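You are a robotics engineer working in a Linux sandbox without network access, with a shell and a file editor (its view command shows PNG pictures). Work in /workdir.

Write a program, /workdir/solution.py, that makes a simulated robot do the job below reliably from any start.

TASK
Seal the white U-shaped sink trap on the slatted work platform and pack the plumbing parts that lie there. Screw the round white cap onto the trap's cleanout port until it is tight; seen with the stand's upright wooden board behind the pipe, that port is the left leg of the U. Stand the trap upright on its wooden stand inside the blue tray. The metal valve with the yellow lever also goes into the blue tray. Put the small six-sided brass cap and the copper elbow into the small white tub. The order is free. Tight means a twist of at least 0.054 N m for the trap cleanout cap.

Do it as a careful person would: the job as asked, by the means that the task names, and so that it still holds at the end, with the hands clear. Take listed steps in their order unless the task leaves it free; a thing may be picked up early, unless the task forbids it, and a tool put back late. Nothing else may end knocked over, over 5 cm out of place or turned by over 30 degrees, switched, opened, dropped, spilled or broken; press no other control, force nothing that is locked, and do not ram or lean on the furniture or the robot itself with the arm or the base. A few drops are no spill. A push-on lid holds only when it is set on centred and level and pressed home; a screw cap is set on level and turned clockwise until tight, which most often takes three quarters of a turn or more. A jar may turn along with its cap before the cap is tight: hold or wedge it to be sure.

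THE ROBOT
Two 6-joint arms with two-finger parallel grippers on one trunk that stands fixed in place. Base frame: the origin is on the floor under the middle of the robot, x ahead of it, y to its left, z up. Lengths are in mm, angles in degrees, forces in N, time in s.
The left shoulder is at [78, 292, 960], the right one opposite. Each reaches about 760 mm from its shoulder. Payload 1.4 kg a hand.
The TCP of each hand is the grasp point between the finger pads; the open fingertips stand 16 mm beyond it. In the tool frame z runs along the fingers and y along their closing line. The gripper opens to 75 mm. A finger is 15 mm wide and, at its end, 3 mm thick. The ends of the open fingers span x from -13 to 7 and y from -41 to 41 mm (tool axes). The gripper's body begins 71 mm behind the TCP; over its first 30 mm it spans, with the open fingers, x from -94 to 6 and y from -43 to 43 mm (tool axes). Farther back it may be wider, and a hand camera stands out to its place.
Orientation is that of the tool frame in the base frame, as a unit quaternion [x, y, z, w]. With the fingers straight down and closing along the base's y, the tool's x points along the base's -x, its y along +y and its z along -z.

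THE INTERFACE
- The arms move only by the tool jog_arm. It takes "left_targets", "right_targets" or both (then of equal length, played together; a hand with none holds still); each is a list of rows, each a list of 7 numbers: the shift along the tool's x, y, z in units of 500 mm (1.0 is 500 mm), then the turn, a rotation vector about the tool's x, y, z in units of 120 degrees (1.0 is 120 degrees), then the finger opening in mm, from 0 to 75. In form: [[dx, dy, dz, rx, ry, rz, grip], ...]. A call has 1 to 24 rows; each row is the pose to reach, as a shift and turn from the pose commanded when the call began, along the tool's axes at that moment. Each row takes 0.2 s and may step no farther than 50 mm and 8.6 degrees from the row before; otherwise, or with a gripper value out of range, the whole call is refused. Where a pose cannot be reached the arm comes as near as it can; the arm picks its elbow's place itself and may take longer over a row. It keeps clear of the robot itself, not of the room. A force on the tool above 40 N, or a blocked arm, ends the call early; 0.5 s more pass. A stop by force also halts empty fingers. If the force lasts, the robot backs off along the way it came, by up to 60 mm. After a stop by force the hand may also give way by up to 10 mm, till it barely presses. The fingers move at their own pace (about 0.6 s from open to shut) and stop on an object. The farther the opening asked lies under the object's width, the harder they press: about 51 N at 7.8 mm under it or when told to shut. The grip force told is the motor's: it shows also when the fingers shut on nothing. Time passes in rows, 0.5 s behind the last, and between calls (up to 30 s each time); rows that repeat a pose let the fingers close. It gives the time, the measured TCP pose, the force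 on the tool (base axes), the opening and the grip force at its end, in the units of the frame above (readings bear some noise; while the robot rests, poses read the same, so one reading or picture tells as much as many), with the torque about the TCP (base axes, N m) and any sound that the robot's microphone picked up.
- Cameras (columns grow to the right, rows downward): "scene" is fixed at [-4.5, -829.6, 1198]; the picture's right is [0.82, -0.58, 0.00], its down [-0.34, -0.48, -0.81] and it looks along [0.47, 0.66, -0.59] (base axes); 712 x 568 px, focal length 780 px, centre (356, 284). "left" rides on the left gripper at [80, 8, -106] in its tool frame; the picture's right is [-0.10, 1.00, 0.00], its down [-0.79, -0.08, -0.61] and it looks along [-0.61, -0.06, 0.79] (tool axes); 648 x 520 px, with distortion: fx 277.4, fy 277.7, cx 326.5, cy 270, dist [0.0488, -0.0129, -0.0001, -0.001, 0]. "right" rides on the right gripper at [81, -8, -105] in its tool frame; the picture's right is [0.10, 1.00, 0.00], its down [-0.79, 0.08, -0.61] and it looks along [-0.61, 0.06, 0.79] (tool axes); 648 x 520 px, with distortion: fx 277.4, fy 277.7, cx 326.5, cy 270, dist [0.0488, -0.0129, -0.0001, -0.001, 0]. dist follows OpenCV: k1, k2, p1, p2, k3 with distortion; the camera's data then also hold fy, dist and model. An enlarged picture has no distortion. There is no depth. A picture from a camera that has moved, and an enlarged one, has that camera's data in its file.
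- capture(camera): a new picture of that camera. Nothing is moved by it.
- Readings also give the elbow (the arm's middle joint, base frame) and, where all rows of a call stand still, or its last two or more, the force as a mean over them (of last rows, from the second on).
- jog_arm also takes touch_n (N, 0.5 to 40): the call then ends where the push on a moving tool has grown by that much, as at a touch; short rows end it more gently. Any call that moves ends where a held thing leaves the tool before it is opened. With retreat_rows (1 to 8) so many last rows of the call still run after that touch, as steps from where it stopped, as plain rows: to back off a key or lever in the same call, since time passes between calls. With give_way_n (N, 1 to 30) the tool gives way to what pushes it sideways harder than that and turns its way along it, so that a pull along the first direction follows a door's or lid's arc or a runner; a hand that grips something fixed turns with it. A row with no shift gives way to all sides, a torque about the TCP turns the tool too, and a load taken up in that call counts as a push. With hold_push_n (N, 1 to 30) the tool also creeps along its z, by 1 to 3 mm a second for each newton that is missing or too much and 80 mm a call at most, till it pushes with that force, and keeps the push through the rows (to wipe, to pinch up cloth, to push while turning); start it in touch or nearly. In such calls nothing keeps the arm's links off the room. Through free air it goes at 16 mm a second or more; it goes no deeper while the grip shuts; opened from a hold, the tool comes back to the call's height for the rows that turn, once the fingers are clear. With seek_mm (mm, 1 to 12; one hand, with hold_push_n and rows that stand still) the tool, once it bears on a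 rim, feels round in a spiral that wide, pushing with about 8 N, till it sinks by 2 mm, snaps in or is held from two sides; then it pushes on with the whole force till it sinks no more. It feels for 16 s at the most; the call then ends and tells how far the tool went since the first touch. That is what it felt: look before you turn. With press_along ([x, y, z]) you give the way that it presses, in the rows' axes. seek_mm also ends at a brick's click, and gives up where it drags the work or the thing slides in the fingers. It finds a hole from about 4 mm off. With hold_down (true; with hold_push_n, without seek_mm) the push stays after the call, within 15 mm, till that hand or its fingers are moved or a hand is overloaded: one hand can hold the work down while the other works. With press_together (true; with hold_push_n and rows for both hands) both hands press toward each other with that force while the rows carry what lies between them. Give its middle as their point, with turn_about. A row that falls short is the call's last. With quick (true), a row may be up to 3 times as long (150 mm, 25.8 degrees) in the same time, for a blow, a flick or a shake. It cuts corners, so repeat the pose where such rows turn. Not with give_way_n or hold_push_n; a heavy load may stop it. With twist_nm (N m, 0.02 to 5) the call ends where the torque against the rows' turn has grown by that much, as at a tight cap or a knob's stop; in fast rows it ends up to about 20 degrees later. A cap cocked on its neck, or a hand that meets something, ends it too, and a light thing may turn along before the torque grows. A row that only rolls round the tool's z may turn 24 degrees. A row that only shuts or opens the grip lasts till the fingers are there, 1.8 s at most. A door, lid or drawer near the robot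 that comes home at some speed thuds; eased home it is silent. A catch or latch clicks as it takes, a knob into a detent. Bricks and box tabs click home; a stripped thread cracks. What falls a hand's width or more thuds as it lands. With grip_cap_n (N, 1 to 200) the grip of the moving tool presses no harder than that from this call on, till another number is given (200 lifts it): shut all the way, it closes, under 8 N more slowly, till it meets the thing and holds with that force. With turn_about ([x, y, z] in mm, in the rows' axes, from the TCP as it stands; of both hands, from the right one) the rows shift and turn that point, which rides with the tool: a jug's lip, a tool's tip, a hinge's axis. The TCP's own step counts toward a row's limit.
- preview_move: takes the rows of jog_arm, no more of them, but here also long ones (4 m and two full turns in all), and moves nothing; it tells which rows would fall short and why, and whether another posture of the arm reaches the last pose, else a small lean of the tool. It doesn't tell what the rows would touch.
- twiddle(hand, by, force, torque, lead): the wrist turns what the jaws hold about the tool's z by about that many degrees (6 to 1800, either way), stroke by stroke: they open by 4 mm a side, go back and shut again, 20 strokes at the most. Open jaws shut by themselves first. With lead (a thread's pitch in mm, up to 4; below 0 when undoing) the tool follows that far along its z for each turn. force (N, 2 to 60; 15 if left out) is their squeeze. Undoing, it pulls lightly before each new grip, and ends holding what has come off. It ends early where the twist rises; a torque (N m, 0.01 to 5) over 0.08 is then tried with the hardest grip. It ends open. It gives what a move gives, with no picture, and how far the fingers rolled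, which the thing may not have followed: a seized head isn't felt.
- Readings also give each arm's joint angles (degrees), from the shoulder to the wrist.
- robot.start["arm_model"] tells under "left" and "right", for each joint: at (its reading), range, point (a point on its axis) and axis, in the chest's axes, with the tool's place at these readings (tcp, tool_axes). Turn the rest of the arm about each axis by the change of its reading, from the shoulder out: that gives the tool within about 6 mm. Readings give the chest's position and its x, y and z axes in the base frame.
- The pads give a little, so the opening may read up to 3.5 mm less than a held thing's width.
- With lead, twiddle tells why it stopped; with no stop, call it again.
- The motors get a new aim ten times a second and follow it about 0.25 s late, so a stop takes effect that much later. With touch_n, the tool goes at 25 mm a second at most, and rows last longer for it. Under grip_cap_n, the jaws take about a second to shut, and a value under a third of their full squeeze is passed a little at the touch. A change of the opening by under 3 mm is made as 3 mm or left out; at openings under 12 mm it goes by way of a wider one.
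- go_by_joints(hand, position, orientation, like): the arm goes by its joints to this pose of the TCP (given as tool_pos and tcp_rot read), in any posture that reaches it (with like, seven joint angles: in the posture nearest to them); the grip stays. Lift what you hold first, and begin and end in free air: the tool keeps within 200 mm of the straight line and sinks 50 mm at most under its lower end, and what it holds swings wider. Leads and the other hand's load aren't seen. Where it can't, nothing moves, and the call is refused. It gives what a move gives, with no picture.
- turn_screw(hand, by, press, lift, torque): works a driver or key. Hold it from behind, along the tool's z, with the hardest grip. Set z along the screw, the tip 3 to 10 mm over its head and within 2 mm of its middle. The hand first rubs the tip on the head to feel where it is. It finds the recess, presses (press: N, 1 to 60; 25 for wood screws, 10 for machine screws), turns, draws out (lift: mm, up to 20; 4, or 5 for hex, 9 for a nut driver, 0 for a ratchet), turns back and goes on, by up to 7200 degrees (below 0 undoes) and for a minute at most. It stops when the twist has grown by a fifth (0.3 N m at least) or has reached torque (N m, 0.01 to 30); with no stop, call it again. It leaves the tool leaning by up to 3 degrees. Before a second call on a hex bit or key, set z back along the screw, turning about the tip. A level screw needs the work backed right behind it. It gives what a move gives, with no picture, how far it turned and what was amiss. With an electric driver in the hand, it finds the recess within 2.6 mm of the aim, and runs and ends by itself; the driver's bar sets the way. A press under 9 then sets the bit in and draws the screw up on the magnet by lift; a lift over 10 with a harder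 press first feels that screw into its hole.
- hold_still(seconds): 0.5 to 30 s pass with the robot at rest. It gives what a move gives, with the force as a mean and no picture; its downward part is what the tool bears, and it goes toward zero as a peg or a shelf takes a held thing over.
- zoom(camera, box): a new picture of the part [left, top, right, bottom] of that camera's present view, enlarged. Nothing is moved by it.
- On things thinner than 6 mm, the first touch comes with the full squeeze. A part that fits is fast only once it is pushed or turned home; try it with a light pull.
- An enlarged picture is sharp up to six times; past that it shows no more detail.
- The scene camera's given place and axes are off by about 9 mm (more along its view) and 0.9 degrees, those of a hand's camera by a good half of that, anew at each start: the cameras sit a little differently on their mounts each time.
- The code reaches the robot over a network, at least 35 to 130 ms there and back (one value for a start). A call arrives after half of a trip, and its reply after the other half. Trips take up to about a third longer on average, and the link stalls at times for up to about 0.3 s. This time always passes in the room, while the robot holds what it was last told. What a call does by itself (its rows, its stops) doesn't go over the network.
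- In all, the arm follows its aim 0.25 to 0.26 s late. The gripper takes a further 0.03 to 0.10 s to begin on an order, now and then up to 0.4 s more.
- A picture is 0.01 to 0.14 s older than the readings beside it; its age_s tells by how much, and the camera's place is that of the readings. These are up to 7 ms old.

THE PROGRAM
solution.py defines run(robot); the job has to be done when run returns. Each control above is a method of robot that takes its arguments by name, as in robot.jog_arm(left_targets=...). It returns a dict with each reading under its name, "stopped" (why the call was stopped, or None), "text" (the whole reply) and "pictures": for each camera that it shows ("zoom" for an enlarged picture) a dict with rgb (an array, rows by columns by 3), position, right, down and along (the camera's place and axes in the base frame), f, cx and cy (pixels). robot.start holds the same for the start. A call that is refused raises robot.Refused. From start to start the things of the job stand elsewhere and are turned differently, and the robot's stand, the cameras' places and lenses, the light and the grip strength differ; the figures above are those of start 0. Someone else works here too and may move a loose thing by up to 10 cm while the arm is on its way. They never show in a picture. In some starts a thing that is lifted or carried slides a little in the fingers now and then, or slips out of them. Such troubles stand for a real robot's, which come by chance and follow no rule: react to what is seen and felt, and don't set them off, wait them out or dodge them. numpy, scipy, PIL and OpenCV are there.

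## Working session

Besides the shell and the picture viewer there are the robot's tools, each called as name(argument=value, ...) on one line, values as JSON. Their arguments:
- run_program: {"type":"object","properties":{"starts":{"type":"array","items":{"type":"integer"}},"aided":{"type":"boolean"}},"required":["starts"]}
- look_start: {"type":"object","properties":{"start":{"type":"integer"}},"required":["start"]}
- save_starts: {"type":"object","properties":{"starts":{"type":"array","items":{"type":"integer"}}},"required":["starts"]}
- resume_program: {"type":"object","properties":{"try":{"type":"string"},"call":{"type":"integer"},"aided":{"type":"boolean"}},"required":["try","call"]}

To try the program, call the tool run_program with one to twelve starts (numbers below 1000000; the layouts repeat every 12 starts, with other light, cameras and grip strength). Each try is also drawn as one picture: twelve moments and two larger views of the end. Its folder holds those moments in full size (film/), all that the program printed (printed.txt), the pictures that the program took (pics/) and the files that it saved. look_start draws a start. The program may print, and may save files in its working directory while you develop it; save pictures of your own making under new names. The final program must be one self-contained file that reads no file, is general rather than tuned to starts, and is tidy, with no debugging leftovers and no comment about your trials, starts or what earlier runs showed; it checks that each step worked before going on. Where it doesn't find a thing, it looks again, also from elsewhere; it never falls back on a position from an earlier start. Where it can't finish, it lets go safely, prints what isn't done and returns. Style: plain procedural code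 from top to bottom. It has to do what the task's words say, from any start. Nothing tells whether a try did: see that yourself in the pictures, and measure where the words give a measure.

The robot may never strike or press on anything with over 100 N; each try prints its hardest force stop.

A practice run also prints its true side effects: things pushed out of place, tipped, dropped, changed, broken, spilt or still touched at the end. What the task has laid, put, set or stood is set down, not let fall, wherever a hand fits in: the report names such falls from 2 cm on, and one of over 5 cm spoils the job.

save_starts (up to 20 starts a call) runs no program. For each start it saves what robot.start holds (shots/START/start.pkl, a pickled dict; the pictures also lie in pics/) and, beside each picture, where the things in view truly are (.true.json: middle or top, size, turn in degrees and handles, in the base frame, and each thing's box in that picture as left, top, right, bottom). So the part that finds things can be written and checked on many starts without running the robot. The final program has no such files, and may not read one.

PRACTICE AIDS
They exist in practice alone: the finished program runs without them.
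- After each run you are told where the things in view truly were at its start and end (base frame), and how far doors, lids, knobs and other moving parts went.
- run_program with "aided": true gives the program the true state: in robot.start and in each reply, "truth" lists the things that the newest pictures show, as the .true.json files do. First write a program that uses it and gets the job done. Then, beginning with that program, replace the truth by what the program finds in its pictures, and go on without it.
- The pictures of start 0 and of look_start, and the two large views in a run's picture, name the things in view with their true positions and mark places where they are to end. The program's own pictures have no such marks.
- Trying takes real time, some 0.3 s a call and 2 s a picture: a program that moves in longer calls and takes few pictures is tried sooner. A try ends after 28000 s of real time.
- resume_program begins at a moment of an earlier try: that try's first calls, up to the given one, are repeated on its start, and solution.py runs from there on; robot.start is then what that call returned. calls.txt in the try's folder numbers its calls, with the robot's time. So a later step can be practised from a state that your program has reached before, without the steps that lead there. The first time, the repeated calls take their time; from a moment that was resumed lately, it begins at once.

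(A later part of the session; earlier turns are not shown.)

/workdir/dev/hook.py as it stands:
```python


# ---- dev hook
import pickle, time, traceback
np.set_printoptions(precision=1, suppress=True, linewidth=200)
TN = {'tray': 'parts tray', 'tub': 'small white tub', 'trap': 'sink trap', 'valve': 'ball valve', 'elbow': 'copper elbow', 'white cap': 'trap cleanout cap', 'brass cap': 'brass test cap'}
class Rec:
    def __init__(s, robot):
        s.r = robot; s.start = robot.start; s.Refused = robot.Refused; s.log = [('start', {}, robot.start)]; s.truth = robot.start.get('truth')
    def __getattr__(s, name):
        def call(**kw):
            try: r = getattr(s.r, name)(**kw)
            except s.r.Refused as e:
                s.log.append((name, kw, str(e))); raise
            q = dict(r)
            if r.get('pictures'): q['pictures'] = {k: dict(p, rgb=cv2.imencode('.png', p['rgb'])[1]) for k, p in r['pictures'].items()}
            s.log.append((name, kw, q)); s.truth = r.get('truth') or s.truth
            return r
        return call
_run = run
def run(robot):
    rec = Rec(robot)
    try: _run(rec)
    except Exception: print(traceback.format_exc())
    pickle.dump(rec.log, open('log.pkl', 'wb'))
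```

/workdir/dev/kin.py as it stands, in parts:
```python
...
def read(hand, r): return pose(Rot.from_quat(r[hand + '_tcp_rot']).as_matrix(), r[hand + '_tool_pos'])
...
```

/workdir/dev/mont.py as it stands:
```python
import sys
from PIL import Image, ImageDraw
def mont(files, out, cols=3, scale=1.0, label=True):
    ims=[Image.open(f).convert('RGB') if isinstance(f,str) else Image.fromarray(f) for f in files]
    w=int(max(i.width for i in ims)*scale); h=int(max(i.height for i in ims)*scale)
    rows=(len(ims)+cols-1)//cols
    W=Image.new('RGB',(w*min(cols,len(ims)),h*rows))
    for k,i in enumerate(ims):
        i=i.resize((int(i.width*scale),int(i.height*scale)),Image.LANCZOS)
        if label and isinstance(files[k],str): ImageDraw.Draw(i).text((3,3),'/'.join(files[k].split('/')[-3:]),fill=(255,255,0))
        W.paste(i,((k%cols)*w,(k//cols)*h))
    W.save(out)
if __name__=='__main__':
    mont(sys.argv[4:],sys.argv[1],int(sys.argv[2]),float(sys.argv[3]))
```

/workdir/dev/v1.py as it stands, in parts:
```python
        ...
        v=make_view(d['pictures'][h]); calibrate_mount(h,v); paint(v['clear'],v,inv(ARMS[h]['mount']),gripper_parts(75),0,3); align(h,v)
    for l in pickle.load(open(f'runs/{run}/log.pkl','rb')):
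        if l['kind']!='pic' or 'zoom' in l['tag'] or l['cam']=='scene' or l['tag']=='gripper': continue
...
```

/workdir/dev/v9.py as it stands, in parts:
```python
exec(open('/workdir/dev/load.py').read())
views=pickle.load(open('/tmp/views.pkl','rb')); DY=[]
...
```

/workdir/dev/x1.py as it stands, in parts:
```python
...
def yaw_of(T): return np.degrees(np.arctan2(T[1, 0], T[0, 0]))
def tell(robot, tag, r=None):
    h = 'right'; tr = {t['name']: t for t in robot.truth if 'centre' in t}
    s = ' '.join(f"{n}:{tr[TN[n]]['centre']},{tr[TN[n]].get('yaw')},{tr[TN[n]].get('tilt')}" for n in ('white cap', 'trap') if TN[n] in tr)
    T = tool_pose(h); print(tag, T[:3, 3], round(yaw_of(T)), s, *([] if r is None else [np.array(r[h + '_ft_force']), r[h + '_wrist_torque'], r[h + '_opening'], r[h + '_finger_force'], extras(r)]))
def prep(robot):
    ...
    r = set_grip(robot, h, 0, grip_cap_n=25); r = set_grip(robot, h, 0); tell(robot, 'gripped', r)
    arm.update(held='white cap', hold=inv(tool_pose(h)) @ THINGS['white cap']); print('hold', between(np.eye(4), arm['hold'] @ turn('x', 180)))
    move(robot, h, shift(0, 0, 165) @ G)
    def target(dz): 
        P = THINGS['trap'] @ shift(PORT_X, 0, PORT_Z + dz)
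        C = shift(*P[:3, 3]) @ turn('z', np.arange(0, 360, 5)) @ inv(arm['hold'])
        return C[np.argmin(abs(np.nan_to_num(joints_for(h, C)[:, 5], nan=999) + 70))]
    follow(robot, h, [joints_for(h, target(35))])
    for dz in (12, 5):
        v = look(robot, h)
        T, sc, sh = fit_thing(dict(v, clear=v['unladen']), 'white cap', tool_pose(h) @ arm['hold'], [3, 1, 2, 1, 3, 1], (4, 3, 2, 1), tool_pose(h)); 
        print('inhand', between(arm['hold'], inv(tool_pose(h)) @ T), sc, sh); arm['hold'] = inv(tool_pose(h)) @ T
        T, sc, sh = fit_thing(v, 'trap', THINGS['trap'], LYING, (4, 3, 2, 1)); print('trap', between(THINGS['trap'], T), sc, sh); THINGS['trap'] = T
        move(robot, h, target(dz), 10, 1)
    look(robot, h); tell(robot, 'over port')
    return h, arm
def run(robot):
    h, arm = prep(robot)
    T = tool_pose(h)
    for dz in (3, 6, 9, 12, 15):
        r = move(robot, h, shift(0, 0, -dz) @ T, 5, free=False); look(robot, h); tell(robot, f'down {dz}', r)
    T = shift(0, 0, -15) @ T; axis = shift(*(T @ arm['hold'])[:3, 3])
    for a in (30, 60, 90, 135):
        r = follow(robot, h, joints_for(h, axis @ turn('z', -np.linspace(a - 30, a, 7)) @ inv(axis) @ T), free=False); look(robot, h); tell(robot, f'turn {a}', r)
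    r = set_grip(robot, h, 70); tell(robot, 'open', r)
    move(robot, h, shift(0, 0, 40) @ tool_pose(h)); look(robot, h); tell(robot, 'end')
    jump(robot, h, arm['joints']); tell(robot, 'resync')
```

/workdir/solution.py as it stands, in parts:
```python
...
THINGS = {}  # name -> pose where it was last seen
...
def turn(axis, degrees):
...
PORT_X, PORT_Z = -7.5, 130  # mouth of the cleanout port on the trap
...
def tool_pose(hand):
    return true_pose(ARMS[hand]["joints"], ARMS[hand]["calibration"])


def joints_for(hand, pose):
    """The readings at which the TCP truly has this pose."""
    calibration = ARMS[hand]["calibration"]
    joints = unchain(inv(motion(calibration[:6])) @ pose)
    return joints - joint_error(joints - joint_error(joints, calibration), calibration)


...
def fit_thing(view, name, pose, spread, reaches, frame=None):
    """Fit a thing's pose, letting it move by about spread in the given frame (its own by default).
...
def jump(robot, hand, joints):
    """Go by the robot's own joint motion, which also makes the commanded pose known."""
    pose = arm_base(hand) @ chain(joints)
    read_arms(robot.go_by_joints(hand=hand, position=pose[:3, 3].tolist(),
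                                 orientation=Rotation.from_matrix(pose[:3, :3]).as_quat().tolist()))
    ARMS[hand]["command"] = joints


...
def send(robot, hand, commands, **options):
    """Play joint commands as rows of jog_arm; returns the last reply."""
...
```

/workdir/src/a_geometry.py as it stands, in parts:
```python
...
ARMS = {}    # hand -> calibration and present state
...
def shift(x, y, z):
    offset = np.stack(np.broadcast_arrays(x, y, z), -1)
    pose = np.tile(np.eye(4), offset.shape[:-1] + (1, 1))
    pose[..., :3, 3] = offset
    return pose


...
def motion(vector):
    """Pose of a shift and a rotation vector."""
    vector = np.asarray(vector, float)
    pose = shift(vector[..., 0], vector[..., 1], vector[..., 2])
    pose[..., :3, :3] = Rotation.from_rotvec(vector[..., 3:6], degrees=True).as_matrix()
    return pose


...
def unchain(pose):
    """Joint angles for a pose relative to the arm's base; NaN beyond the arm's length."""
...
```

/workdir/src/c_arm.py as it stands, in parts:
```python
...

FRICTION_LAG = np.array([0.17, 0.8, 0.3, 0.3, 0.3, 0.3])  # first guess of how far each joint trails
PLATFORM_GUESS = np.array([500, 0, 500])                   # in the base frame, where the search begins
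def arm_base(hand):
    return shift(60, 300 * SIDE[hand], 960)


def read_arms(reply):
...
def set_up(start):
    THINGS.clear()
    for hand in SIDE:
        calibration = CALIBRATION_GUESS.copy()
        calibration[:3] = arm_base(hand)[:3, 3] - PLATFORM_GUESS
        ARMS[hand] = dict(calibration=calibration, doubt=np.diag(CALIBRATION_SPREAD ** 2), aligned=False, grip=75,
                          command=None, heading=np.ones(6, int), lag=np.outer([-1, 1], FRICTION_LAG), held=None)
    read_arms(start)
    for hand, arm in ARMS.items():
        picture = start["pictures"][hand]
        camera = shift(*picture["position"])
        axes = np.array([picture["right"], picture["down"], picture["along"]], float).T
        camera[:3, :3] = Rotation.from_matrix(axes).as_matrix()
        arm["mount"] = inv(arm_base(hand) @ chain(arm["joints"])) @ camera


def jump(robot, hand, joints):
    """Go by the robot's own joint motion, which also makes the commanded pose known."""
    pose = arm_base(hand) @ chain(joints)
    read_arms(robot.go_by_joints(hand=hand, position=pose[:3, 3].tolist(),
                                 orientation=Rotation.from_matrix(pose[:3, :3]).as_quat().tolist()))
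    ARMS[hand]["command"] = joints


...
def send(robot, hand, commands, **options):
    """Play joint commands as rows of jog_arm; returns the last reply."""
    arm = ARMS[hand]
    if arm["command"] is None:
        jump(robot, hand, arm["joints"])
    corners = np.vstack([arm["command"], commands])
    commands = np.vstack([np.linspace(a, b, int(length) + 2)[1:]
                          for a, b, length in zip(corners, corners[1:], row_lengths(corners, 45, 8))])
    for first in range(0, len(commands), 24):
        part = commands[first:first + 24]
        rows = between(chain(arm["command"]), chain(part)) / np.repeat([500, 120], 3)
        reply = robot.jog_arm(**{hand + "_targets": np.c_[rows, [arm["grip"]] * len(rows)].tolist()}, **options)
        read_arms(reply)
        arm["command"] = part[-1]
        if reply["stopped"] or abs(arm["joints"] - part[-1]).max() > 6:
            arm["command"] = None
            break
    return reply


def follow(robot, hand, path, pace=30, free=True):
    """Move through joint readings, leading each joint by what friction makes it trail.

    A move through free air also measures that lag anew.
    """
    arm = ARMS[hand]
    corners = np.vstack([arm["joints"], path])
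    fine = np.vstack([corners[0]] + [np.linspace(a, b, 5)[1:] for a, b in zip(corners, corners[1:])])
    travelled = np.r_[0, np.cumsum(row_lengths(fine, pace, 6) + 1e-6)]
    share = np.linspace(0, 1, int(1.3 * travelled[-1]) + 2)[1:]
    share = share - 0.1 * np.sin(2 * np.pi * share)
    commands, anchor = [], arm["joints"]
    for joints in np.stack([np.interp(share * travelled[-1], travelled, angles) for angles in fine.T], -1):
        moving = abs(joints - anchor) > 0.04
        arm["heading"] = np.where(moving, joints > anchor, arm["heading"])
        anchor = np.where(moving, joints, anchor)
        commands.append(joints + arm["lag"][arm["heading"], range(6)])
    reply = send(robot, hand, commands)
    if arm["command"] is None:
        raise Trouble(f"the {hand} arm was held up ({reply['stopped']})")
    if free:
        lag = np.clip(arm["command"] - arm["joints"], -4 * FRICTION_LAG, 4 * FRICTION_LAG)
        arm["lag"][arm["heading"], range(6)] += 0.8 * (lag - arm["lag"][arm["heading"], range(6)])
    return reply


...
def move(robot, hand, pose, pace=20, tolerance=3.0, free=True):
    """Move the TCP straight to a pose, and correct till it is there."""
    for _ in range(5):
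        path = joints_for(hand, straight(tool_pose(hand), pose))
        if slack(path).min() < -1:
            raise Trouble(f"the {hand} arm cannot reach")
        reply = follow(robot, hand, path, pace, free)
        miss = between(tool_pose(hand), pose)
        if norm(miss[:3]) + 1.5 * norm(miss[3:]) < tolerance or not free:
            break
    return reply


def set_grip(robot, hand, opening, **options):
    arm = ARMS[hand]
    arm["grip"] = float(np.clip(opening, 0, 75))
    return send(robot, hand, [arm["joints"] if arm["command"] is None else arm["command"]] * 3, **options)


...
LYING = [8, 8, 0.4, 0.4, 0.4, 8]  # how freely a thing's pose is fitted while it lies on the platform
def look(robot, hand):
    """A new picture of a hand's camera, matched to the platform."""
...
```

run_program(starts=[0], aided=true)

```text
start 0: the program ran to its end; ended at 66 s after 58 calls; force stops 0; side effects: none; picture: runs/009_start0/film.png
truly, at the start (base frame, mm): sink trap middle [451.0, -105.0, 565.0], turned -79.0 degrees; parts tray top [581.0, -391.0, 503.0], turned -78.0 degrees; brass test cap middle [356.0, 226.0, 510.0], turned 83.0 degrees; small white tub middle [636.0, 260.0, 525.0], turned 179.0 degrees; copper elbow middle [371.0, 144.0, 512.0], turned -54.0 degrees; ball valve middle [564.0, 124.0, 522.0], turned -19.0 degrees; parts tray middle [581.0, -391.0, 530.0], turned -78.0 degrees; trap cleanout cap middle [420.0, 30.0, 509.0], turned 0.0 degrees; ball valve lever middle [578.0, 119.0, 548.0], turned to 0.0 degrees (shut 90.0, open 0.0); work platform middle [503.0, -51.0, 460.0], turned 90.0 degrees
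truly, at the end (base frame, mm): sink trap middle [452.0, -105.0, 565.0], turned -80.0 degrees; parts tray top [581.0, -391.0, 503.0], turned -78.0 degrees; brass test cap middle [356.0, 226.0, 510.0], turned 83.0 degrees; small white tub middle [636.0, 260.0, 525.0], turned 179.0 degrees; copper elbow middle [371.0, 144.0, 512.0], turned -54.0 degrees; ball valve middle [564.0, 124.0, 522.0], turned -19.0 degrees; parts tray middle [581.0, -391.0, 530.0], turned -78.0 degrees; trap cleanout cap middle [450.0, -98.0, 644.0], turned 170.0 degrees; work platform middle [503.0, -51.0, 460.0], turned 90.0 degrees; ball valve lever middle [578.0, 119.0, 548.0], turned to 0.0 degrees (shut 90.0, open 0.0)
truly, parts that move: ball valve lever turns from 90 (shut) to 0 (open) degrees: 0 at the start, 0 to 0 on the way, 0 at the end
:[450.0, -99.0, 646.0],-55.0,0 trap:[451.0, -106.0, 565.0],-80.0,0
down 3 [-52.2 -42.1 156.9] -78 white cap:[450.0, -99.0, 645.0],-55.0,0 trap:[451.0, -106.0, 565.0],-80.0,0 [-4.1 -2.5  3.8] [0.02, -0.01, 0.02] 49.2 21.5 {"right joints allow a turn about the tool's z of": [190.0, -40.0]}
down 6 [-52.1 -42.8 156.9] -78 white cap:[450.0, -98.0, 645.0],-55.0,0 trap:[451.0, -106.0, 565.0],-80.0,0 [-6.9 -3.9  4.8] [0.01, -0.09, -0.06] 49.2 21.5 {"right joints allow a turn about the tool's z of": [190.0, -40.0]}
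down 9 [-52.  -42.2 157. ] -78 white cap:[450.0, -98.0, 645.0],-55.0,0 trap:[451.0, -106.0, 565.0],-80.0,0 [-6.3 -3.7  7.1] [0.07, -0.09, 0.01] 49.2 21.3 {"right joints allow a turn about the tool's z of": [190.0, -40.0]}
down 12 [-51.9 -42.2 157. ] -78 white cap:[450.0, -98.0, 645.0],-55.0,0 trap:[451.0, -106.0, 565.0],-80.0,0 [-2.9 -2.5  8.7] [0.15, -0.06, 0.02] 49.2 21.7 {"right joints allow a turn about the tool's z of": [190.0, -40.0]}
down 15 [-52.1 -41.8 156.9] -78 white cap:[450.0, -98.0, 645.0],-55.0,0 trap:[451.0, -106.0, 565.0],-80.0,0 [-4.2 -2.5  8.5] [0.1, -0.02, 0.07] 49.2 21.2 {"right joints allow a turn about the tool's z of": [190.0, -40.0]}
turn 30 [-53.1 -42.7 156.8] -107 white cap:[450.0, -98.0, 645.0],-84.0,0 trap:[451.0, -106.0, 565.0],-80.0,0 [-3.9 -2.7  7.5] [0.0, 0.05, 0.05] 49.2 21.5 {"right joints allow a turn about the tool's z of": [160.0, -70.0]}
turn 60 [-53.3 -42.5 156.3] -137 white cap:[450.0, -98.0, 645.0],-115.0,0 trap:[451.0, -106.0, 565.0],-80.0,0 [2.8 1.7 5.5] [0.16, -0.03, 0.11] 49.2 21.7 {"right joints allow a turn about the tool's z of": [130.0, -100.0]}
turn 90 [-53.4 -42.2 156.2] -167 white cap:[450.0, -98.0, 644.0],-145.0,0 trap:[451.0, -106.0, 565.0],-80.0,0 [3.  2.8 2.4] [-0.02, 0.11, 0.11] 49.2 21.3 {"right joints allow a turn about the tool's z of": [100.0, -140.0]}
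turn 135 [-53.1 -41.4 155.3] 148 white cap:[450.0, -98.0, 644.0],170.0,0 trap:[452.0, -105.0, 565.0],-80.0,0 [ 1.6 -0.4  4.4] [0.13, -0.01, 0.03] 49.2 21.7 {"right joints allow a turn about the tool's z of": [60.0, -180.0]}
open [-44.9 -36.7 154. ] 147 white cap:[450.0, -98.0, 644.0],170.0,0 trap:[452.0, -105.0, 565.0],-80.0,0 [-0.5 -0.8  2.5] [0.02, 0.05, 0.07] 70.4 0.1 {"right joints allow a turn about the tool's z of": [60.0, -180.0]}
end [-43.2 -36.4 191.3] 147 white cap:[450.0, -98.0, 644.0],170.0,0 trap:[452.0, -105.0, 565.0],-80.0,0
resync [-44.5 -36.9 190.6] 147 white cap:[450.0, -98.0, 644.0],170.0,0 trap:[452.0, -105.0, 565.0],-80.0,0
```

```bash
cd /workdir; head -12 runs/009_start0/printed.txt | cut -c1-250; ls runs/009_start0/pics/*.png | tr '\n' ' ' | sed 's/runs.009_start0.pics.//g'; P=($(ls runs/009_start0/pics/0*_right.png)); python3 dev/mont.py m.png 3 0.7 ${P[1]} ${P[4]} ${P[5]} ${P[7]} ${P[16]} ${P[17]}; cat > dev/lag.py <<'EOF'
exec(open('/workdir/dev/load.py').read())
log=pickle.load(open(sys.argv[1]+'/log.pkl','rb')); set_up(log[0][2]); cmd={}
for name,kw,r in log[1:]:
    if name=='go_by_joints':
        T=shift(*kw['position']); T[:3,:3]=Rotation.from_quat(kw['orientation']).as_matrix(); h=kw['hand']; cmd[h]=inv(arm_base(h))@T
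    elif name=='jog_arm':
        h='left' if 'left_targets' in kw else 'right'; cmd[h]=cmd[h]@motion(np.array(kw[h+'_targets'][-1][:6])*np.repeat([500,120],3))
    else: continue
    q0=ARMS[h]['joints']; read_arms(r); q=ARMS[h]['joints']
    print(name[:3],len(kw.get(h+'_targets',[])),'moved',(q-q0).round(1),'lag',(unchain(cmd[h])-q).round(2))
EOF
python3 dev/lag.py runs/009_start0 | head -32
```

```text
trap [-51.1 -46.    0.1] -78 1.04
white cap [-82.9  88.7  -0. ] 0 1.0
trap [-51.2 -48.1   0.2] -78 1.03
white cap [-83.1  86.6  -0. ] 0 1.0
1.0131170749664307
gripped [-80.7  88.6  21. ] -22 white cap:[421.0, 32.0, 509.0],1.0,0 trap:[451.0, -105.0, 565.0],-79.0,0 [-0.3 -0.9  2. ] [0.03, 0.01, -0.01] 49.2 21.6 {"right joints allow a turn about the tool's z of": [40.0, 0.0]}
hold [ -1.3   2.3  21.   -0.4  -0.2 -22.8]
inhand [ 2.2  1.1 -0.6 -0.8 -3.  -0.2] 0.8723593 0.6862745098039216
trap [ 1.1 -0.5  0.2 -0.1  0.2 -0. ] 0.8697122 0.8759305210918115
inhand [-0.3  0.5 -0.6 -0.1  0.   0.1] 0.785746 0.6862745098039216
trap [-0.4  0.1  0.1  0.1 -0.1 -0.3] 0.8702933 0.7696078431372549
over port [-52.5 -43.5 157.5] -78 white cap:[450.0, -99.0, 646.0],-55.0,0 trap:[451.0, -106.0, 565.0],-80.0,0
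000_left.png 000_right.png 000_scene.png 003_right.png 006_right.png 008_right.png 014_right.png 032_right.png 036_right.png 043_right.png 045_right.png 047_right.png 049_right.png 052_right.png 054_right.png 056_right.png 059_right.png 061_right.png 063_right.png 067_right.png go_ 0 moved [ 53.4 -24.9  24.6   1.6   0.4  28.6] lag [ 0.13 -0.64  0.27  0.17 -0.7  -0.17]
go_ 0 moved [  1.2 -15.5  16.2  -7.7  -1.1   1. ] lag [ 0.22 -0.74  0.63 -0.41 -0.36  0.45]
jog 10 moved [ 24.8  26.4 -30.7   4.5  -0.7   5.2] lag [ 0.22  1.08 -1.07  0.51 -0.12  0.27]
jog 11 moved [-13.2   1.5  16.8 -13.5   1.5  36.8] lag [-0.16  0.5   0.25 -0.29  0.2   0.24]
jog 24 moved [  18.8    4.5   -8.5    3.4    0.1 -100.4] lag [ 0.18  0.47 -0.07 -0.17  0.1  -0.32]
jog 17 moved [ 10.5   2.4  -4.3   1.2   0.1 -57.6] lag [ 0.36  0.55 -0.11  0.25 -0.01 -0.11]
jog 10 moved [  0.3  24.5 -11.7 -12.5  -0.    0.3] lag [ 0.26  0.78 -0.49 -0.06 -0.39  0.22]
jog 2 moved [ 0.3  5.1 -4.9  0.5 -0.3 -0.6] lag [ 0.21  0.86 -0.4  -0.05 -0.1  -0.5 ]
jog 1 moved [-0.1  0.4 -0.3 -0.2  0.1 -0.2] lag [-0.12  0.51  0.6  -0.3   0.17 -0.56]
jog 1 moved [ 0.2 -0.1  0.3 -0.2  0.  -0.4] lag [ 0.07 -0.99  0.53 -0.23  0.28 -0.27]
jog 1 moved [-0.3  0.1 -0.2 -0.1  0.3  0.2] lag [-0.   -1.22  0.68 -0.09  0.09  0.27]
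jog 1 moved [ 0.3 -0.  -0.   0.2 -0.3  0.1] lag [-0.03 -1.4   0.83 -0.01 -0.01  0.26]
jog 3 moved [-0.1  4.7 -5.1 -0.1  0.1  0.2] lag [-0.05  0.71 -0.51  0.4   0.15  0.06]
jog 1 moved [-0.1  0.1 -0.3  0.4  0.2 -0.4] lag [-0.01  0.72 -0.25  0.36 -0.02 -0.16]
jog 1 moved [-0.1  0.1  0.6  0.2  0.  -0.2] lag [ 0.07  0.65  0.43  0.2  -0.2   0.41]
jog 1 moved [ 0.  -0.2 -0.2  0.  -0.2  0.3] lag [ 0.06 -1.18 -0.46 -0.3  -0.13  0.33]
jog 1 moved [-0.1  0.1 -0.3 -0.5  0.1  0.1] lag [ 0.17  0.75 -0.27  0.02 -0.2   0.18]
jog 3 moved [ 0.   0.1 -0.1  0.1  0.   0. ] lag [ 0.12  0.67 -0.15 -0.12 -0.21  0.13]
jog 3 moved [0. 0. 0. 0. 0. 0.] lag [ 0.12  0.67 -0.15 -0.12 -0.21  0.13]
jog 11 moved [ -0.1 -30.4  23.    7.6  -0.1  -0.3] lag [ 0.08 -0.79 -0.46  0.98 -0.15 -0.24]
jog 13 moved [-14.5  -3.7   6.9  -3.6  -0.4  41.2] lag [-0.27 -0.87  0.09  0.02 -0.17  0.28]
jog 4 moved [-1.5  2.2  1.5 -4.1  2.7 -0.8] lag [-0.22  0.65 -0.03  0.07  0.36 -0.41]
jog 1 moved [-0.2 -0.3 -0.   0.6  0.4 -0.6] lag [-0.06 -0.69 -0.33  0.3   0.23  0.03]
jog 1 moved [ 0.1  0.1  0.  -0.5 -0.1  0.3] lag [ 0.15  0.71 -0.36  0.07 -0.13  0.32]
jog 1 moved [ 0.1  1.1 -0.1 -0.7  0.2  0.2] lag [ 0.09  0.65 -0.36 -0.1   0.18  0.17]
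jog 1 moved [-0.2 -0.1  0.   0.1 -0.  -0.2] lag [ 0.05 -0.67 -0.39 -0.32 -0.2   0.01]
jog 1 moved [ 0.1  0.1  0.  -0.4 -0.   0.2] lag [ 0.14  0.59 -0.45 -0.17 -0.25  0.06]
jog 1 moved [ 0.1 -0.1 -0.2  0.4  0.  -0. ] lag [ 0.08 -0.66 -0.34  0.16 -0.3  -0.13]
jog 1 moved [-0.1  0.   0.  -0.   0.  -0.1] lag [ 0.09 -0.65  0.07 -0.43 -0.36 -0.12]
jog 1 moved [ 0.1  0.2 -0.1 -0.2 -0.1  0.1] lag [-0.07  0.85 -0.41 -0.48 -0.24 -0.25]
jog 2 moved [-0.1  0.1 -0.2  0.2  0.2 -0.1] lag [ 0.07  1.38 -0.44 -0.97  0.06 -0.13]
jog 3 moved [ 0.1  0.3 -0.5  0.5 -0.1  0.1] lag [-0.03  1.58 -0.14 -1.84  0.26 -0.23]
```

View /workdir/m.png

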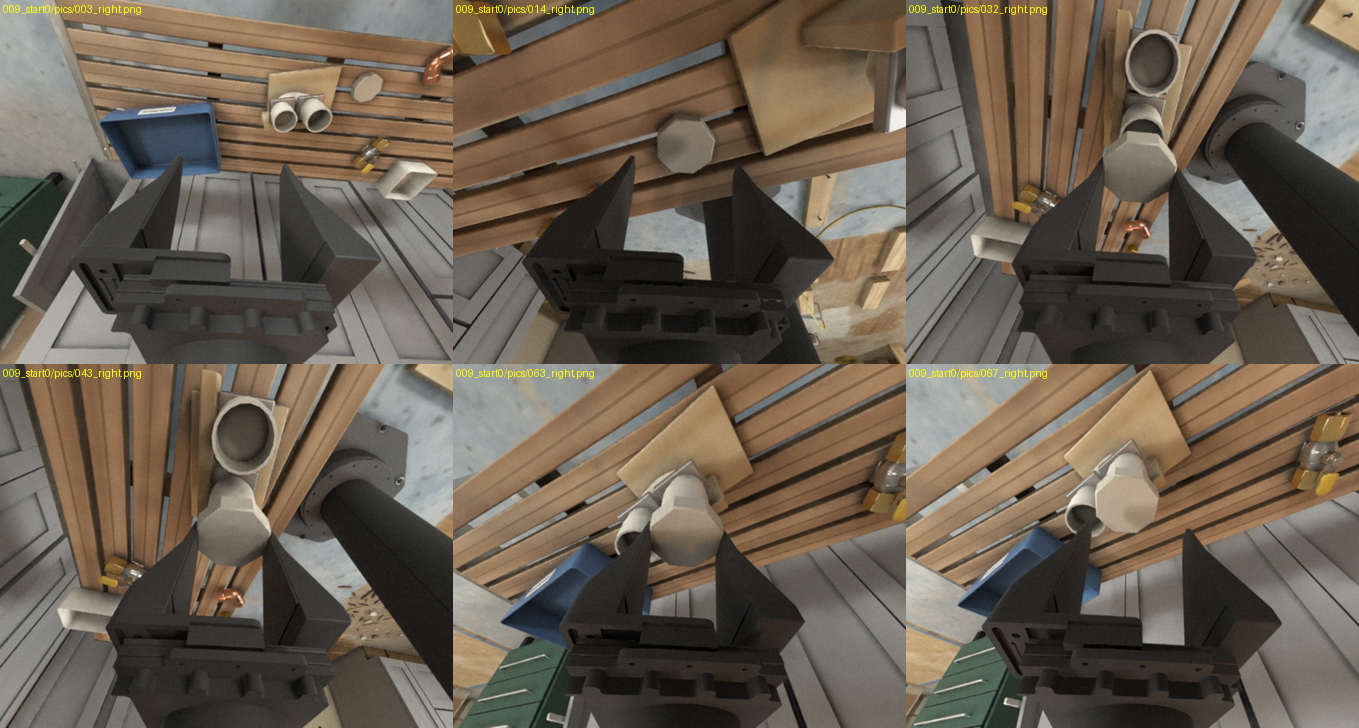

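```bash
cd /workdir; python3 - <<'EOF'
s=open('src/c_arm.py').read()
s=s.replace('''    share = np.linspace(0, 1, int(1.3 * travelled[-1]) + 2)[1:]
    share = share - 0.1 * np.sin(2 * np.pi * share)''','''    share = np.linspace(0, 1, int(1.4 * travelled[-1]) + 4)[1:]
    share = np.sin(np.pi / 2 * share) ** 1.5''')
a=s.index("    if free:\n"); b=s.index("    return reply\n\n\ndef straight")
s=s[:a]+s[b:]
s=s.replace('''    """Move through joint readings, leading each joint by what friction makes it trail.

    A move through free air also measures that lag anew.
    """''','''    """Move through joint readings, leading each joint by what friction makes it trail."""''')
s=s.replace("def follow(robot, hand, path, pace=30, free=True):","def follow(robot, hand, path, pace=30):").replace("follow(robot, hand, path, pace, free)","follow(robot, hand, path, pace)")
s=s.replace("np.array([0.17, 0.8, 0.3, 0.3, 0.3, 0.3])","np.array([0.15, 0.7, 0.35, 0.25, 0.2, 0.25])")
open('src/c_arm.py','w').write(s)
s=open('dev/x1.py').read()
s=s[:s.index("def run(robot):")].replace("[3, 1, 2, 1, 3, 1]","[3, 1, 2, .3, .3, 1]").replace("for dz in (12, 5):","for dz in (20, 12):").replace("and v}","and v and 'allow' not in k}")
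s+='''def run(robot):
    h, arm = prep(robot)
    T = tool_pose(h); hold = arm['hold']
    for dz in (5, 10, 15):
        r = move(robot, h, shift(0, 0, -dz) @ T, 5, free=False); look(robot, h); tell(robot, f'down {dz}', r)
    for stroke in range(4):
        P = (THINGS['trap'] @ shift(PORT_X, 0, 0))[:3, 3]; T0 = tool_pose(h); T = shift(0, 0, -8) @ T0; axis = shift(*P)
        for a in np.arange(22.5, 136, 22.5):
            r = follow(robot, h, joints_for(h, axis @ turn('z', -np.linspace(a - 22.5, a, 5)) @ inv(axis) @ T)); v = look(robot, h); tell(robot, f'turn {a}', r)
        move(robot, h, tool_pose(h), free=False); r = set_grip(robot, h, 70); arm['held'] = None; v = look(robot, h); tell(robot, 'open', r)
        THINGS['trap'] = fit_thing(v, 'trap', THINGS['trap'], LYING, (8, 4, 3, 2))[0]; P = (THINGS['trap'] @ shift(PORT_X, 0, 0))[:3, 3]; axis = shift(*P)
        T = shift(P[0], P[1], tool_pose(h)[2, 3]) @ turn('z', yaw_of(tool_pose(h))) @ turn('y', 180) @ turn('z', 180); T = T @ turn('z', 180) if (inv(T) @ tool_pose(h))[0, 0] < 0 else T
        move(robot, h, shift(0, 0, 25) @ T); T = axis @ turn('z', 135) @ inv(axis) @ T; move(robot, h, shift(0, 0, 25) @ T); move(robot, h, T, 10, 1.5)
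        r = set_grip(robot, h, 0); r = set_grip(robot, h, 0); tell(robot, 'shut', r)
    set_grip(robot, h, 70); move(robot, h, shift(0, 0, 40) @ tool_pose(h)); look(robot, h); tell(robot, 'end')
    robot.zoom(camera='scene', box=[270, 180, 400, 290])
'''
open('dev/x1.py','w').write(s)
EOF
cat src/[a-c]_*.py dev/x1.py dev/hook.py > solution.py
```

```text
(no output)
```

run_program(starts=[0], aided=true)

```text
start 0: the program ran to its end; ended at 214 s after 151 calls; force stops 0; side effects: none; picture: runs/010_start0/film.png
truly, at the start (base frame, mm): sink trap middle [451.0, -105.0, 565.0], turned -79.0 degrees; parts tray top [581.0, -391.0, 503.0], turned -78.0 degrees; brass test cap middle [356.0, 226.0, 510.0], turned 83.0 degrees; small white tub middle [636.0, 260.0, 525.0], turned 179.0 degrees; copper elbow middle [371.0, 144.0, 512.0], turned -54.0 degrees; ball valve middle [564.0, 124.0, 522.0], turned -19.0 degrees; parts tray middle [581.0, -391.0, 530.0], turned -78.0 degrees; trap cleanout cap middle [420.0, 30.0, 509.0], turned 0.0 degrees; ball valve lever middle [578.0, 119.0, 548.0], turned to 0.0 degrees (shut 90.0, open 0.0); work platform middle [503.0, -51.0, 460.0], turned 90.0 degrees
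truly, at the end (base frame, mm): sink trap middle [461.0, -110.0, 565.0], turned -79.0 degrees; parts tray top [581.0, -391.0, 503.0], turned -78.0 degrees; brass test cap middle [356.0, 226.0, 510.0], turned 83.0 degrees; small white tub middle [636.0, 260.0, 525.0], turned 179.0 degrees; copper elbow middle [371.0, 144.0, 512.0], turned -54.0 degrees; ball valve middle [564.0, 124.0, 522.0], turned -19.0 degrees; parts tray middle [581.0, -391.0, 530.0], turned -78.0 degrees; trap cleanout cap middle [459.0, -102.0, 639.0], turned 126.0 degrees; work platform middle [503.0, -51.0, 460.0], turned 90.0 degrees; ball valve lever middle [578.0, 119.0, 548.0], turned to 0.0 degrees (shut 90.0, open 0.0)
truly, parts that move: ball valve lever turns from 90 (shut) to 0 (open) degrees: 0 at the start, 0 to 0 on the way, 0 at the end
.2 24.9 {}
turn 45.0 [-50.6 -40.3 153.3] -122 white cap:[452.0, -98.0, 642.0],-10.0,0 trap:[455.0, -105.0, 565.0],-69.0,0 [-4.1 -0.5  5.6] [-0.08, -0.04, 0.09] 49.2 24.8 {}
turn 67.5 [-51.1 -40.4 153.1] -145 white cap:[452.0, -98.0, 642.0],-32.0,0 trap:[455.0, -105.0, 565.0],-69.0,0 [-3.3 -0.9  4.7] [-0.23, 0.21, 0.07] 49.2 24.8 {}
turn 90.0 [-51.1 -40.1 152.9] -167 white cap:[452.0, -98.0, 641.0],-55.0,0 trap:[455.0, -105.0, 565.0],-69.0,0 [ 7.   4.7 -1.1] [-0.37, 0.2, 0.06] 49.2 25.0 {}
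turn 112.5 [-50.  -40.8 152.6] 170 white cap:[454.0, -99.0, 641.0],-77.0,0 trap:[456.0, -105.0, 565.0],-70.0,0 [3.6 3.  0.8] [-0.22, 0.19, 0.06] 49.2 25.0 {}
turn 135.0 [-50.1 -40.5 152.6] 148 white cap:[453.0, -99.0, 641.0],-100.0,1 trap:[456.0, -106.0, 566.0],-71.0,1 [ 3.4  3.1 -1. ] [-0.29, 0.23, 0.03] 49.2 24.9 {}
open [-50.6 -40.7 153.1] 147 white cap:[454.0, -99.0, 641.0],-100.0,0 trap:[456.0, -106.0, 565.0],-71.0,0 [ 2.1  1.1 -1.7] [-0.02, -0.02, 0.01] 70.4 0.0 {}
shut [-47.4 -40.5 153.7] -77 white cap:[455.0, -98.0, 641.0],-100.0,0 trap:[458.0, -106.0, 565.0],-71.0,0 [2.1 0.5 0.9] [0.08, 0.22, 0.03] 49.2 24.3 {}
turn 22.5 [-46.7 -41.2 153.6] -100 white cap:[456.0, -98.0, 640.0],-122.0,0 trap:[458.0, -105.0, 565.0],-71.0,0 [-6.7 -4.9  6.5] [0.26, 0.15, 0.15] 49.2 24.6 {}
turn 45.0 [-47.5 -41.4 153.3] -122 white cap:[456.0, -98.0, 640.0],-145.0,0 trap:[458.0, -105.0, 565.0],-72.0,0 [-4.9 -1.8  5.7] [0.18, -0.14, 0.08] 49.2 24.1 {}
turn 67.5 [-47.1 -40.1 153.1] -144 white cap:[457.0, -97.0, 640.0],-167.0,0 trap:[459.0, -104.0, 565.0],-73.0,0 [-5.  -1.7  4.2] [0.14, -0.12, 0.06] 49.2 24.0 {}
turn 90.0 [-47.2 -39.2 153. ] -167 white cap:[457.0, -97.0, 640.0],170.0,0 trap:[459.0, -104.0, 565.0],-73.0,0 [4.3 3.2 0. ] [-0.28, 0.2, 0.03] 49.2 23.9 {}
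turn 112.5 [-44.7 -40.3 153.2] 170 white cap:[460.0, -99.0, 640.0],148.0,1 trap:[462.0, -106.0, 565.0],-76.0,1 [ 4.2  2.9 -0.1] [-0.1, 0.18, 0.04] 49.2 24.7 {}
turn 135.0 [-41.9 -42.  153.1] 148 white cap:[462.0, -102.0, 640.0],125.0,1 trap:[465.0, -109.0, 566.0],-80.0,1 [-1.4 -0.7  0.9] [-0.08, 0.07, 0.16] 49.2 24.8 {}
open [-42.  -41.9 153.2] 148 white cap:[464.0, -101.0, 639.0],125.0,0 trap:[466.0, -109.0, 565.0],-80.0,0 [ 2.4  1.3 -2.8] [0.0, -0.05, 0.0] 70.4 0.0 {}
shut [-45.  -41.  153.7] -77 white cap:[459.0, -102.0, 639.0],126.0,0 trap:[461.0, -110.0, 565.0],-79.0,0 [-1.8 -2.   2.5] [0.08, 0.12, -0.02] 49.2 25.2 {}
end [-45.8 -41.2 191.3] -77 white cap:[459.0, -102.0, 639.0],126.0,0 trap:[461.0, -110.0, 565.0],-79.0,0
```

```bash
cd /workdir; head -40 runs/010_start0/printed.txt | cut -c1-200 | sed 's/white //; s/\.0//g'; python3 dev/mont.py m.png 2 0.9 $(ls runs/010_start0/pics/*zoom*.png) $(ls runs/010_start0/pics/*right.png | tail -1)
```

```text
trap [-51.1 -46.4   0.1] -79 11
cap [-82.8  88.4  -0. ] 1 12
trap [-50.9 -48.8   0.2] -78 14
cap [-83.2  86.   -0. ] 0 13
0.9661948084831238
gripped [-81.   86.8  21.9] -23 cap:[420, 30, 509],0,0 trap:[451, -105, 565],-79,0 [ 2.3  3.4 -0.4] [-07, 02, -03] 49.2 21.9 {}
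hold [ -1.8   0.3  21.8   0.   -0.1 -22.6]
inhand [ 1.3 -0.2 -0.5  0.   0.   0.1] 0.7834846 0.696078431372549
trap [ 0.6 -0.5  0.2 -0.1 -0.  -0.2] 0.8923775 0.8461538461538461
inhand [-0.2  0.2 -0.3  0.   0.   0.3] 0.8176512 0.696078431372549
trap [-0.9  0.1  0.1  0.   0.   0. ] 0.8845145 0.7655860349127181
over port [-52.3 -40.8 165.6] -78 cap:[450, -99, 654],-56,0 trap:[451, -105, 565],-79,0
down 5 [-51.3 -40.1 160.8] -78 cap:[451, -98, 649],-56,0 trap:[451, -105, 565],-79,0 [-3.4 -2.5  1. ] [03, 01, 03] 49.2 21.9 {}
down 10 [-50.7 -38.8 156.9] -78 cap:[452, -97, 645],-56,0 trap:[455, -104, 565],-67,0 [-1.4 -1.9  2.1] [-03, 0.13, -03] 49.2 21.7 {}
down 15 [-49.8 -39.5 156.8] -78 cap:[452, -97, 645],-56,0 trap:[455, -104, 565],-67,0 [-2.1 -2.1  4.7] [-02, 0.28, -04] 49.2 21.7 {}
turn 22.5 [-49.6 -40.3 156.6] -100 cap:[453, -97, 645],-78,0 trap:[456, -104, 565],-67,0 [-6.4 -4.   5.3] [0.14, -04, 07] 49.2 21.9 {}
turn 45 [-49.5 -40.  156.4] -123 cap:[453, -97, 645],-100,0 trap:[456, -104, 565],-67,0 [-8.7 -4.8  6.6] [08, -0.12, 05] 49.2 22.2 {}
turn 67.5 [-49.7 -40.1 156. ] -145 cap:[453, -97, 644],-123,0 trap:[456, -104, 565],-67,0 [-2.5 -0.6  4.4] [-0.23, 06, 08] 49.2 21.4 {}
turn 90 [-49.6 -39.8 156.2] -168 cap:[453, -97, 644],-145,0 trap:[456, -104, 565],-67,0 [0.  0.9 2.1] [-0.1, 04, 05] 49.2 21.5 {}
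turn 112.5 [-48.7 -41.4 156.1] 170 cap:[454, -98, 644],-168,0 trap:[457, -104, 565],-68,0 [4.1 2.6 0.1] [-0.29, 0.14, 05] 49.2 21.5 {}
turn 135 [-50.3 -41.2 155.7] 147 cap:[452, -98, 644],170,0 trap:[456, -104, 565],-67,0 [5.6 2.2 0.4] [-0.41, 0.13, 05] 49.2 21.2 {}
open [-50.4 -40.6 155.8] 147 cap:[453, -97, 644],170,0 trap:[456, -104, 565],-67,0 [ 3.1  1.7 -1.8] [0, -02, 06] 70.4 0 {}
shut [-51.  -40.  155.8] -78 cap:[452, -97, 644],170,0 trap:[455, -104, 565],-67,0 [-2.7 -1.8  2.1] [03, 0, -01] 49.2 24.9 {}
turn 22.5 [-50.1 -40.3 155.8] -100 cap:[452, -97, 643],148,0 trap:[455, -104, 565],-67,0 [-0.9 -1.2  5.1] [0.2, 0.17, 05] 49.2 24.8 {}
turn 45 [-50.1 -40.8 155.6] -123 cap:[453, -97, 643],125,0 trap:[455, -104, 565],-67,0 [-6.6 -2.9  5.5] [06, -0.13, 07] 49.2 24.7 {}
turn 67.5 [-50.5 -40.5 155.3] -145 cap:[453, -97, 643],103,0 trap:[455, -104, 565],-67,0 [-4.1 -1.5  4.7] [-0.11, 0.14, 08] 49.2 24.8 {}
turn 90 [-51.  -40.4 155.3] -168 cap:[452, -97, 643],80,0 trap:[455, -104, 565],-67,0 [4.3 2.9 0.1] [-0.29, 0.19, 04] 49.2 25.3 {}
turn 112.5 [-50.6 -40.7 155.2] 170 cap:[453, -98, 643],57,0 trap:[456, -105, 565],-68,0 [-2.4 -1.7  2.2] [-0.26, 05, 08] 49.2 24.9 {}
turn 135 [-50.5 -40.8 155. ] 147 cap:[453, -99, 643],35,1 trap:[456, -105, 566],-69,1 [3.4 2.1 0.3] [-0.28, 0.12, 02] 49.2 24.5 {}
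open [-50.6 -40.9 155.3] 147 cap:[454, -98, 642],35,0 trap:[456, -105, 565],-69,0 [ 0.5  0.5 -2.1] [-04, 01, -04] 70.4 0.1 {}
shut [-51.2 -38.9 153.8] -78 cap:[452, -98, 642],35,0 trap:[455, -105, 565],-68,0 [1.3 0.6 1.2] [05, -09, 03] 49.2 24.8 {}
turn 22.5 [-49.4 -39.7 153.6] -100 cap:[453, -97, 642],13,0 trap:[455, -104, 565],-69,0 [1.9 1.8 3.5] [0.21, -0.13, 04] 49.2 24.9 {}
turn 45 [-50.6 -40.3 153.3] -122 cap:[452, -98, 642],-10,0 trap:[455, -105, 565],-69,0 [-4.1 -0.5  5.6] [-08, -04, 09] 49.2 24.8 {}
turn 67.5 [-51.1 -40.4 153.1] -145 cap:[452, -98, 642],-32,0 trap:[455, -105, 565],-69,0 [-3.3 -0.9  4.7] [-0.23, 0.21, 07] 49.2 24.8 {}
turn 90 [-51.1 -40.1 152.9] -167 cap:[452, -98, 641],-55,0 trap:[455, -105, 565],-69,0 [ 7.   4.7 -1.1] [-0.37, 0.2, 06] 49.2 25 {}
turn 112.5 [-50.  -40.8 152.6] 170 cap:[454, -99, 641],-77,0 trap:[456, -105, 565],-70,0 [3.6 3.  0.8] [-0.22, 0.19, 06] 49.2 25 {}
turn 135 [-50.1 -40.5 152.6] 148 cap:[453, -99, 641],-100,1 trap:[456, -106, 566],-71,1 [ 3.4  3.1 -1. ] [-0.29, 0.23, 03] 49.2 24.9 {}
open [-50.6 -40.7 153.1] 147 cap:[454, -99, 641],-100,0 trap:[456, -106, 565],-71,0 [ 2.1  1.1 -1.7] [-02, -02, 01] 70.4 0 {}
shut [-47.4 -40.5 153.7] -77 cap:[455, -98, 641],-100,0 trap:[458, -106, 565],-71,0 [2.1 0.5 0.9] [08, 0.22, 03] 49.2 24.3 {}
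turn 22.5 [-46.7 -41.2 153.6] -100 cap:[456, -98, 640],-122,0 trap:[458, -105, 565],-71,0 [-6.7 -4.9  6.5] [0.26, 0.15, 0.15] 49.2 24.6 {}
```

View /workdir/m.png

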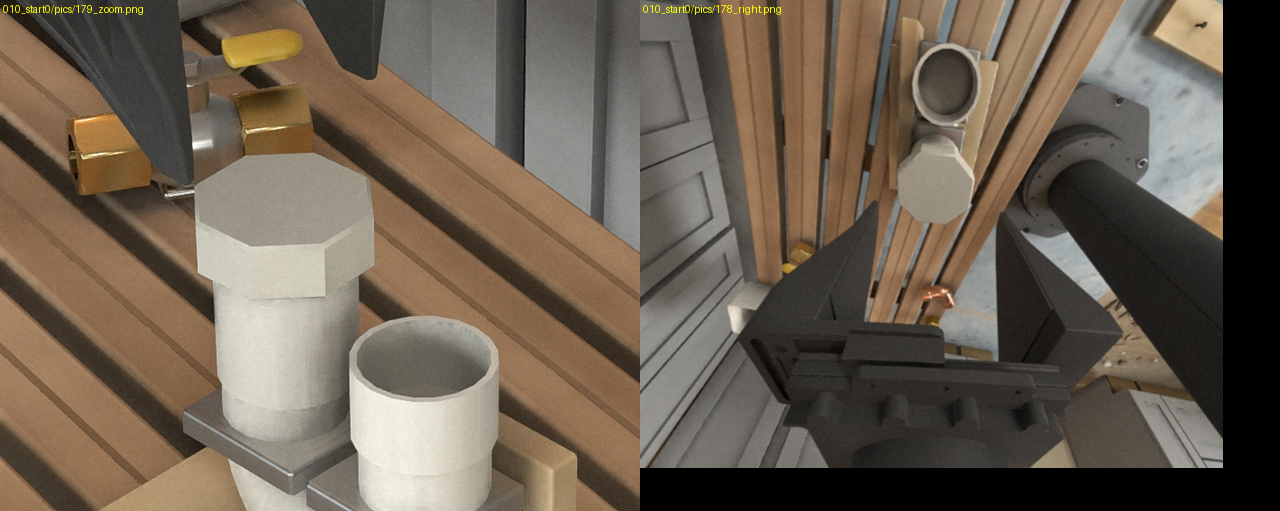

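```bash
cd /workdir; python3 - <<'EOF'
s=open('dev/x1.py').read()
s=s[:s.index("def run(robot):")]
s=s.replace("""{tr[TN[n]]['centre']},{tr[TN[n]].get('yaw')},{tr[TN[n]].get('tilt')}""","""{[int(a) for a in tr[TN[n]]['centre']]},{int(tr[TN[n]].get('yaw'))},{tr[TN[n]].get('tilt')}""").replace('f"{n}:','f"{n[-4:]}:')
s+='''def run(robot):
    h, arm = prep(robot)
    T = tool_pose(h); hold = arm['hold']
    r = move(robot, h, shift(0, 0, -5) @ T, 5, free=False)
    r = send(robot, h, [arm['command']] * 6, hold_push_n=6); arm['command'] = None; look(robot, h); tell(robot, 'pushed', r); print(r['text'][:200])
    if THINGS['trap'][0, 3] < -60:
        for k in range(3):
            r = robot.twiddle(hand=h, by=400, force=25, lead=4, torque=0.15); read_arms(r); arm['held'] = None; look(robot, h); tell(robot, 'twiddled', r); print(r['text'][:300])
        arm['grip'] = 70
    else:
      for stroke in range(5):
        for k in range(1 if stroke < 3 else 4):
            a = 135 if stroke < 3 else 33.75
            T = tool_pose(h); axis = shift(*T[:3, 3]); jump(robot, h, arm['joints'])
            r = send(robot, h, joints_for(h, axis @ turn('z', -np.linspace(0, a, int(a / 6) + 1)) @ inv(axis) @ T), hold_push_n=10); arm['command'] = None; v = look(robot, h); tell(robot, f'turn {a}', r)
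        r = set_grip(robot, h, 70); arm['held'] = None; v = look(robot, h)
        THINGS['trap'] = max([fit_thing(v, 'trap', THINGS['trap'] @ turn('z', a), LYING, (8, 4, 3, 2)) for a in range(-80, 21, 10)], key=lambda f: f[1])[0]; P = (THINGS['trap'] @ shift(PORT_X, 0, 0))[:3, 3]; axis = shift(*P)
        T = shift(P[0], P[1], tool_pose(h)[2, 3]) @ turn('z', yaw_of(tool_pose(h))) @ turn('y', 180) @ turn('z', 180); T = T @ turn('z', 180) if (inv(T) @ tool_pose(h))[0, 0] < 0 else T
        move(robot, h, shift(0, 0, 25) @ T); T = axis @ turn('z', 135) @ inv(axis) @ T; move(robot, h, shift(0, 0, 25) @ T); move(robot, h, T, 10, 1.5)
        r = set_grip(robot, h, 0); r = set_grip(robot, h, 0)
    arm['command'] = None; set_grip(robot, h, 70); move(robot, h, shift(0, 0, 40) @ tool_pose(h)); look(robot, h); tell(robot, 'end')
'''
open('dev/x1.py','w').write(s)
EOF
cat src/[a-c]_*.py dev/x1.py dev/hook.py > solution.py
```

```text
(no output)
```

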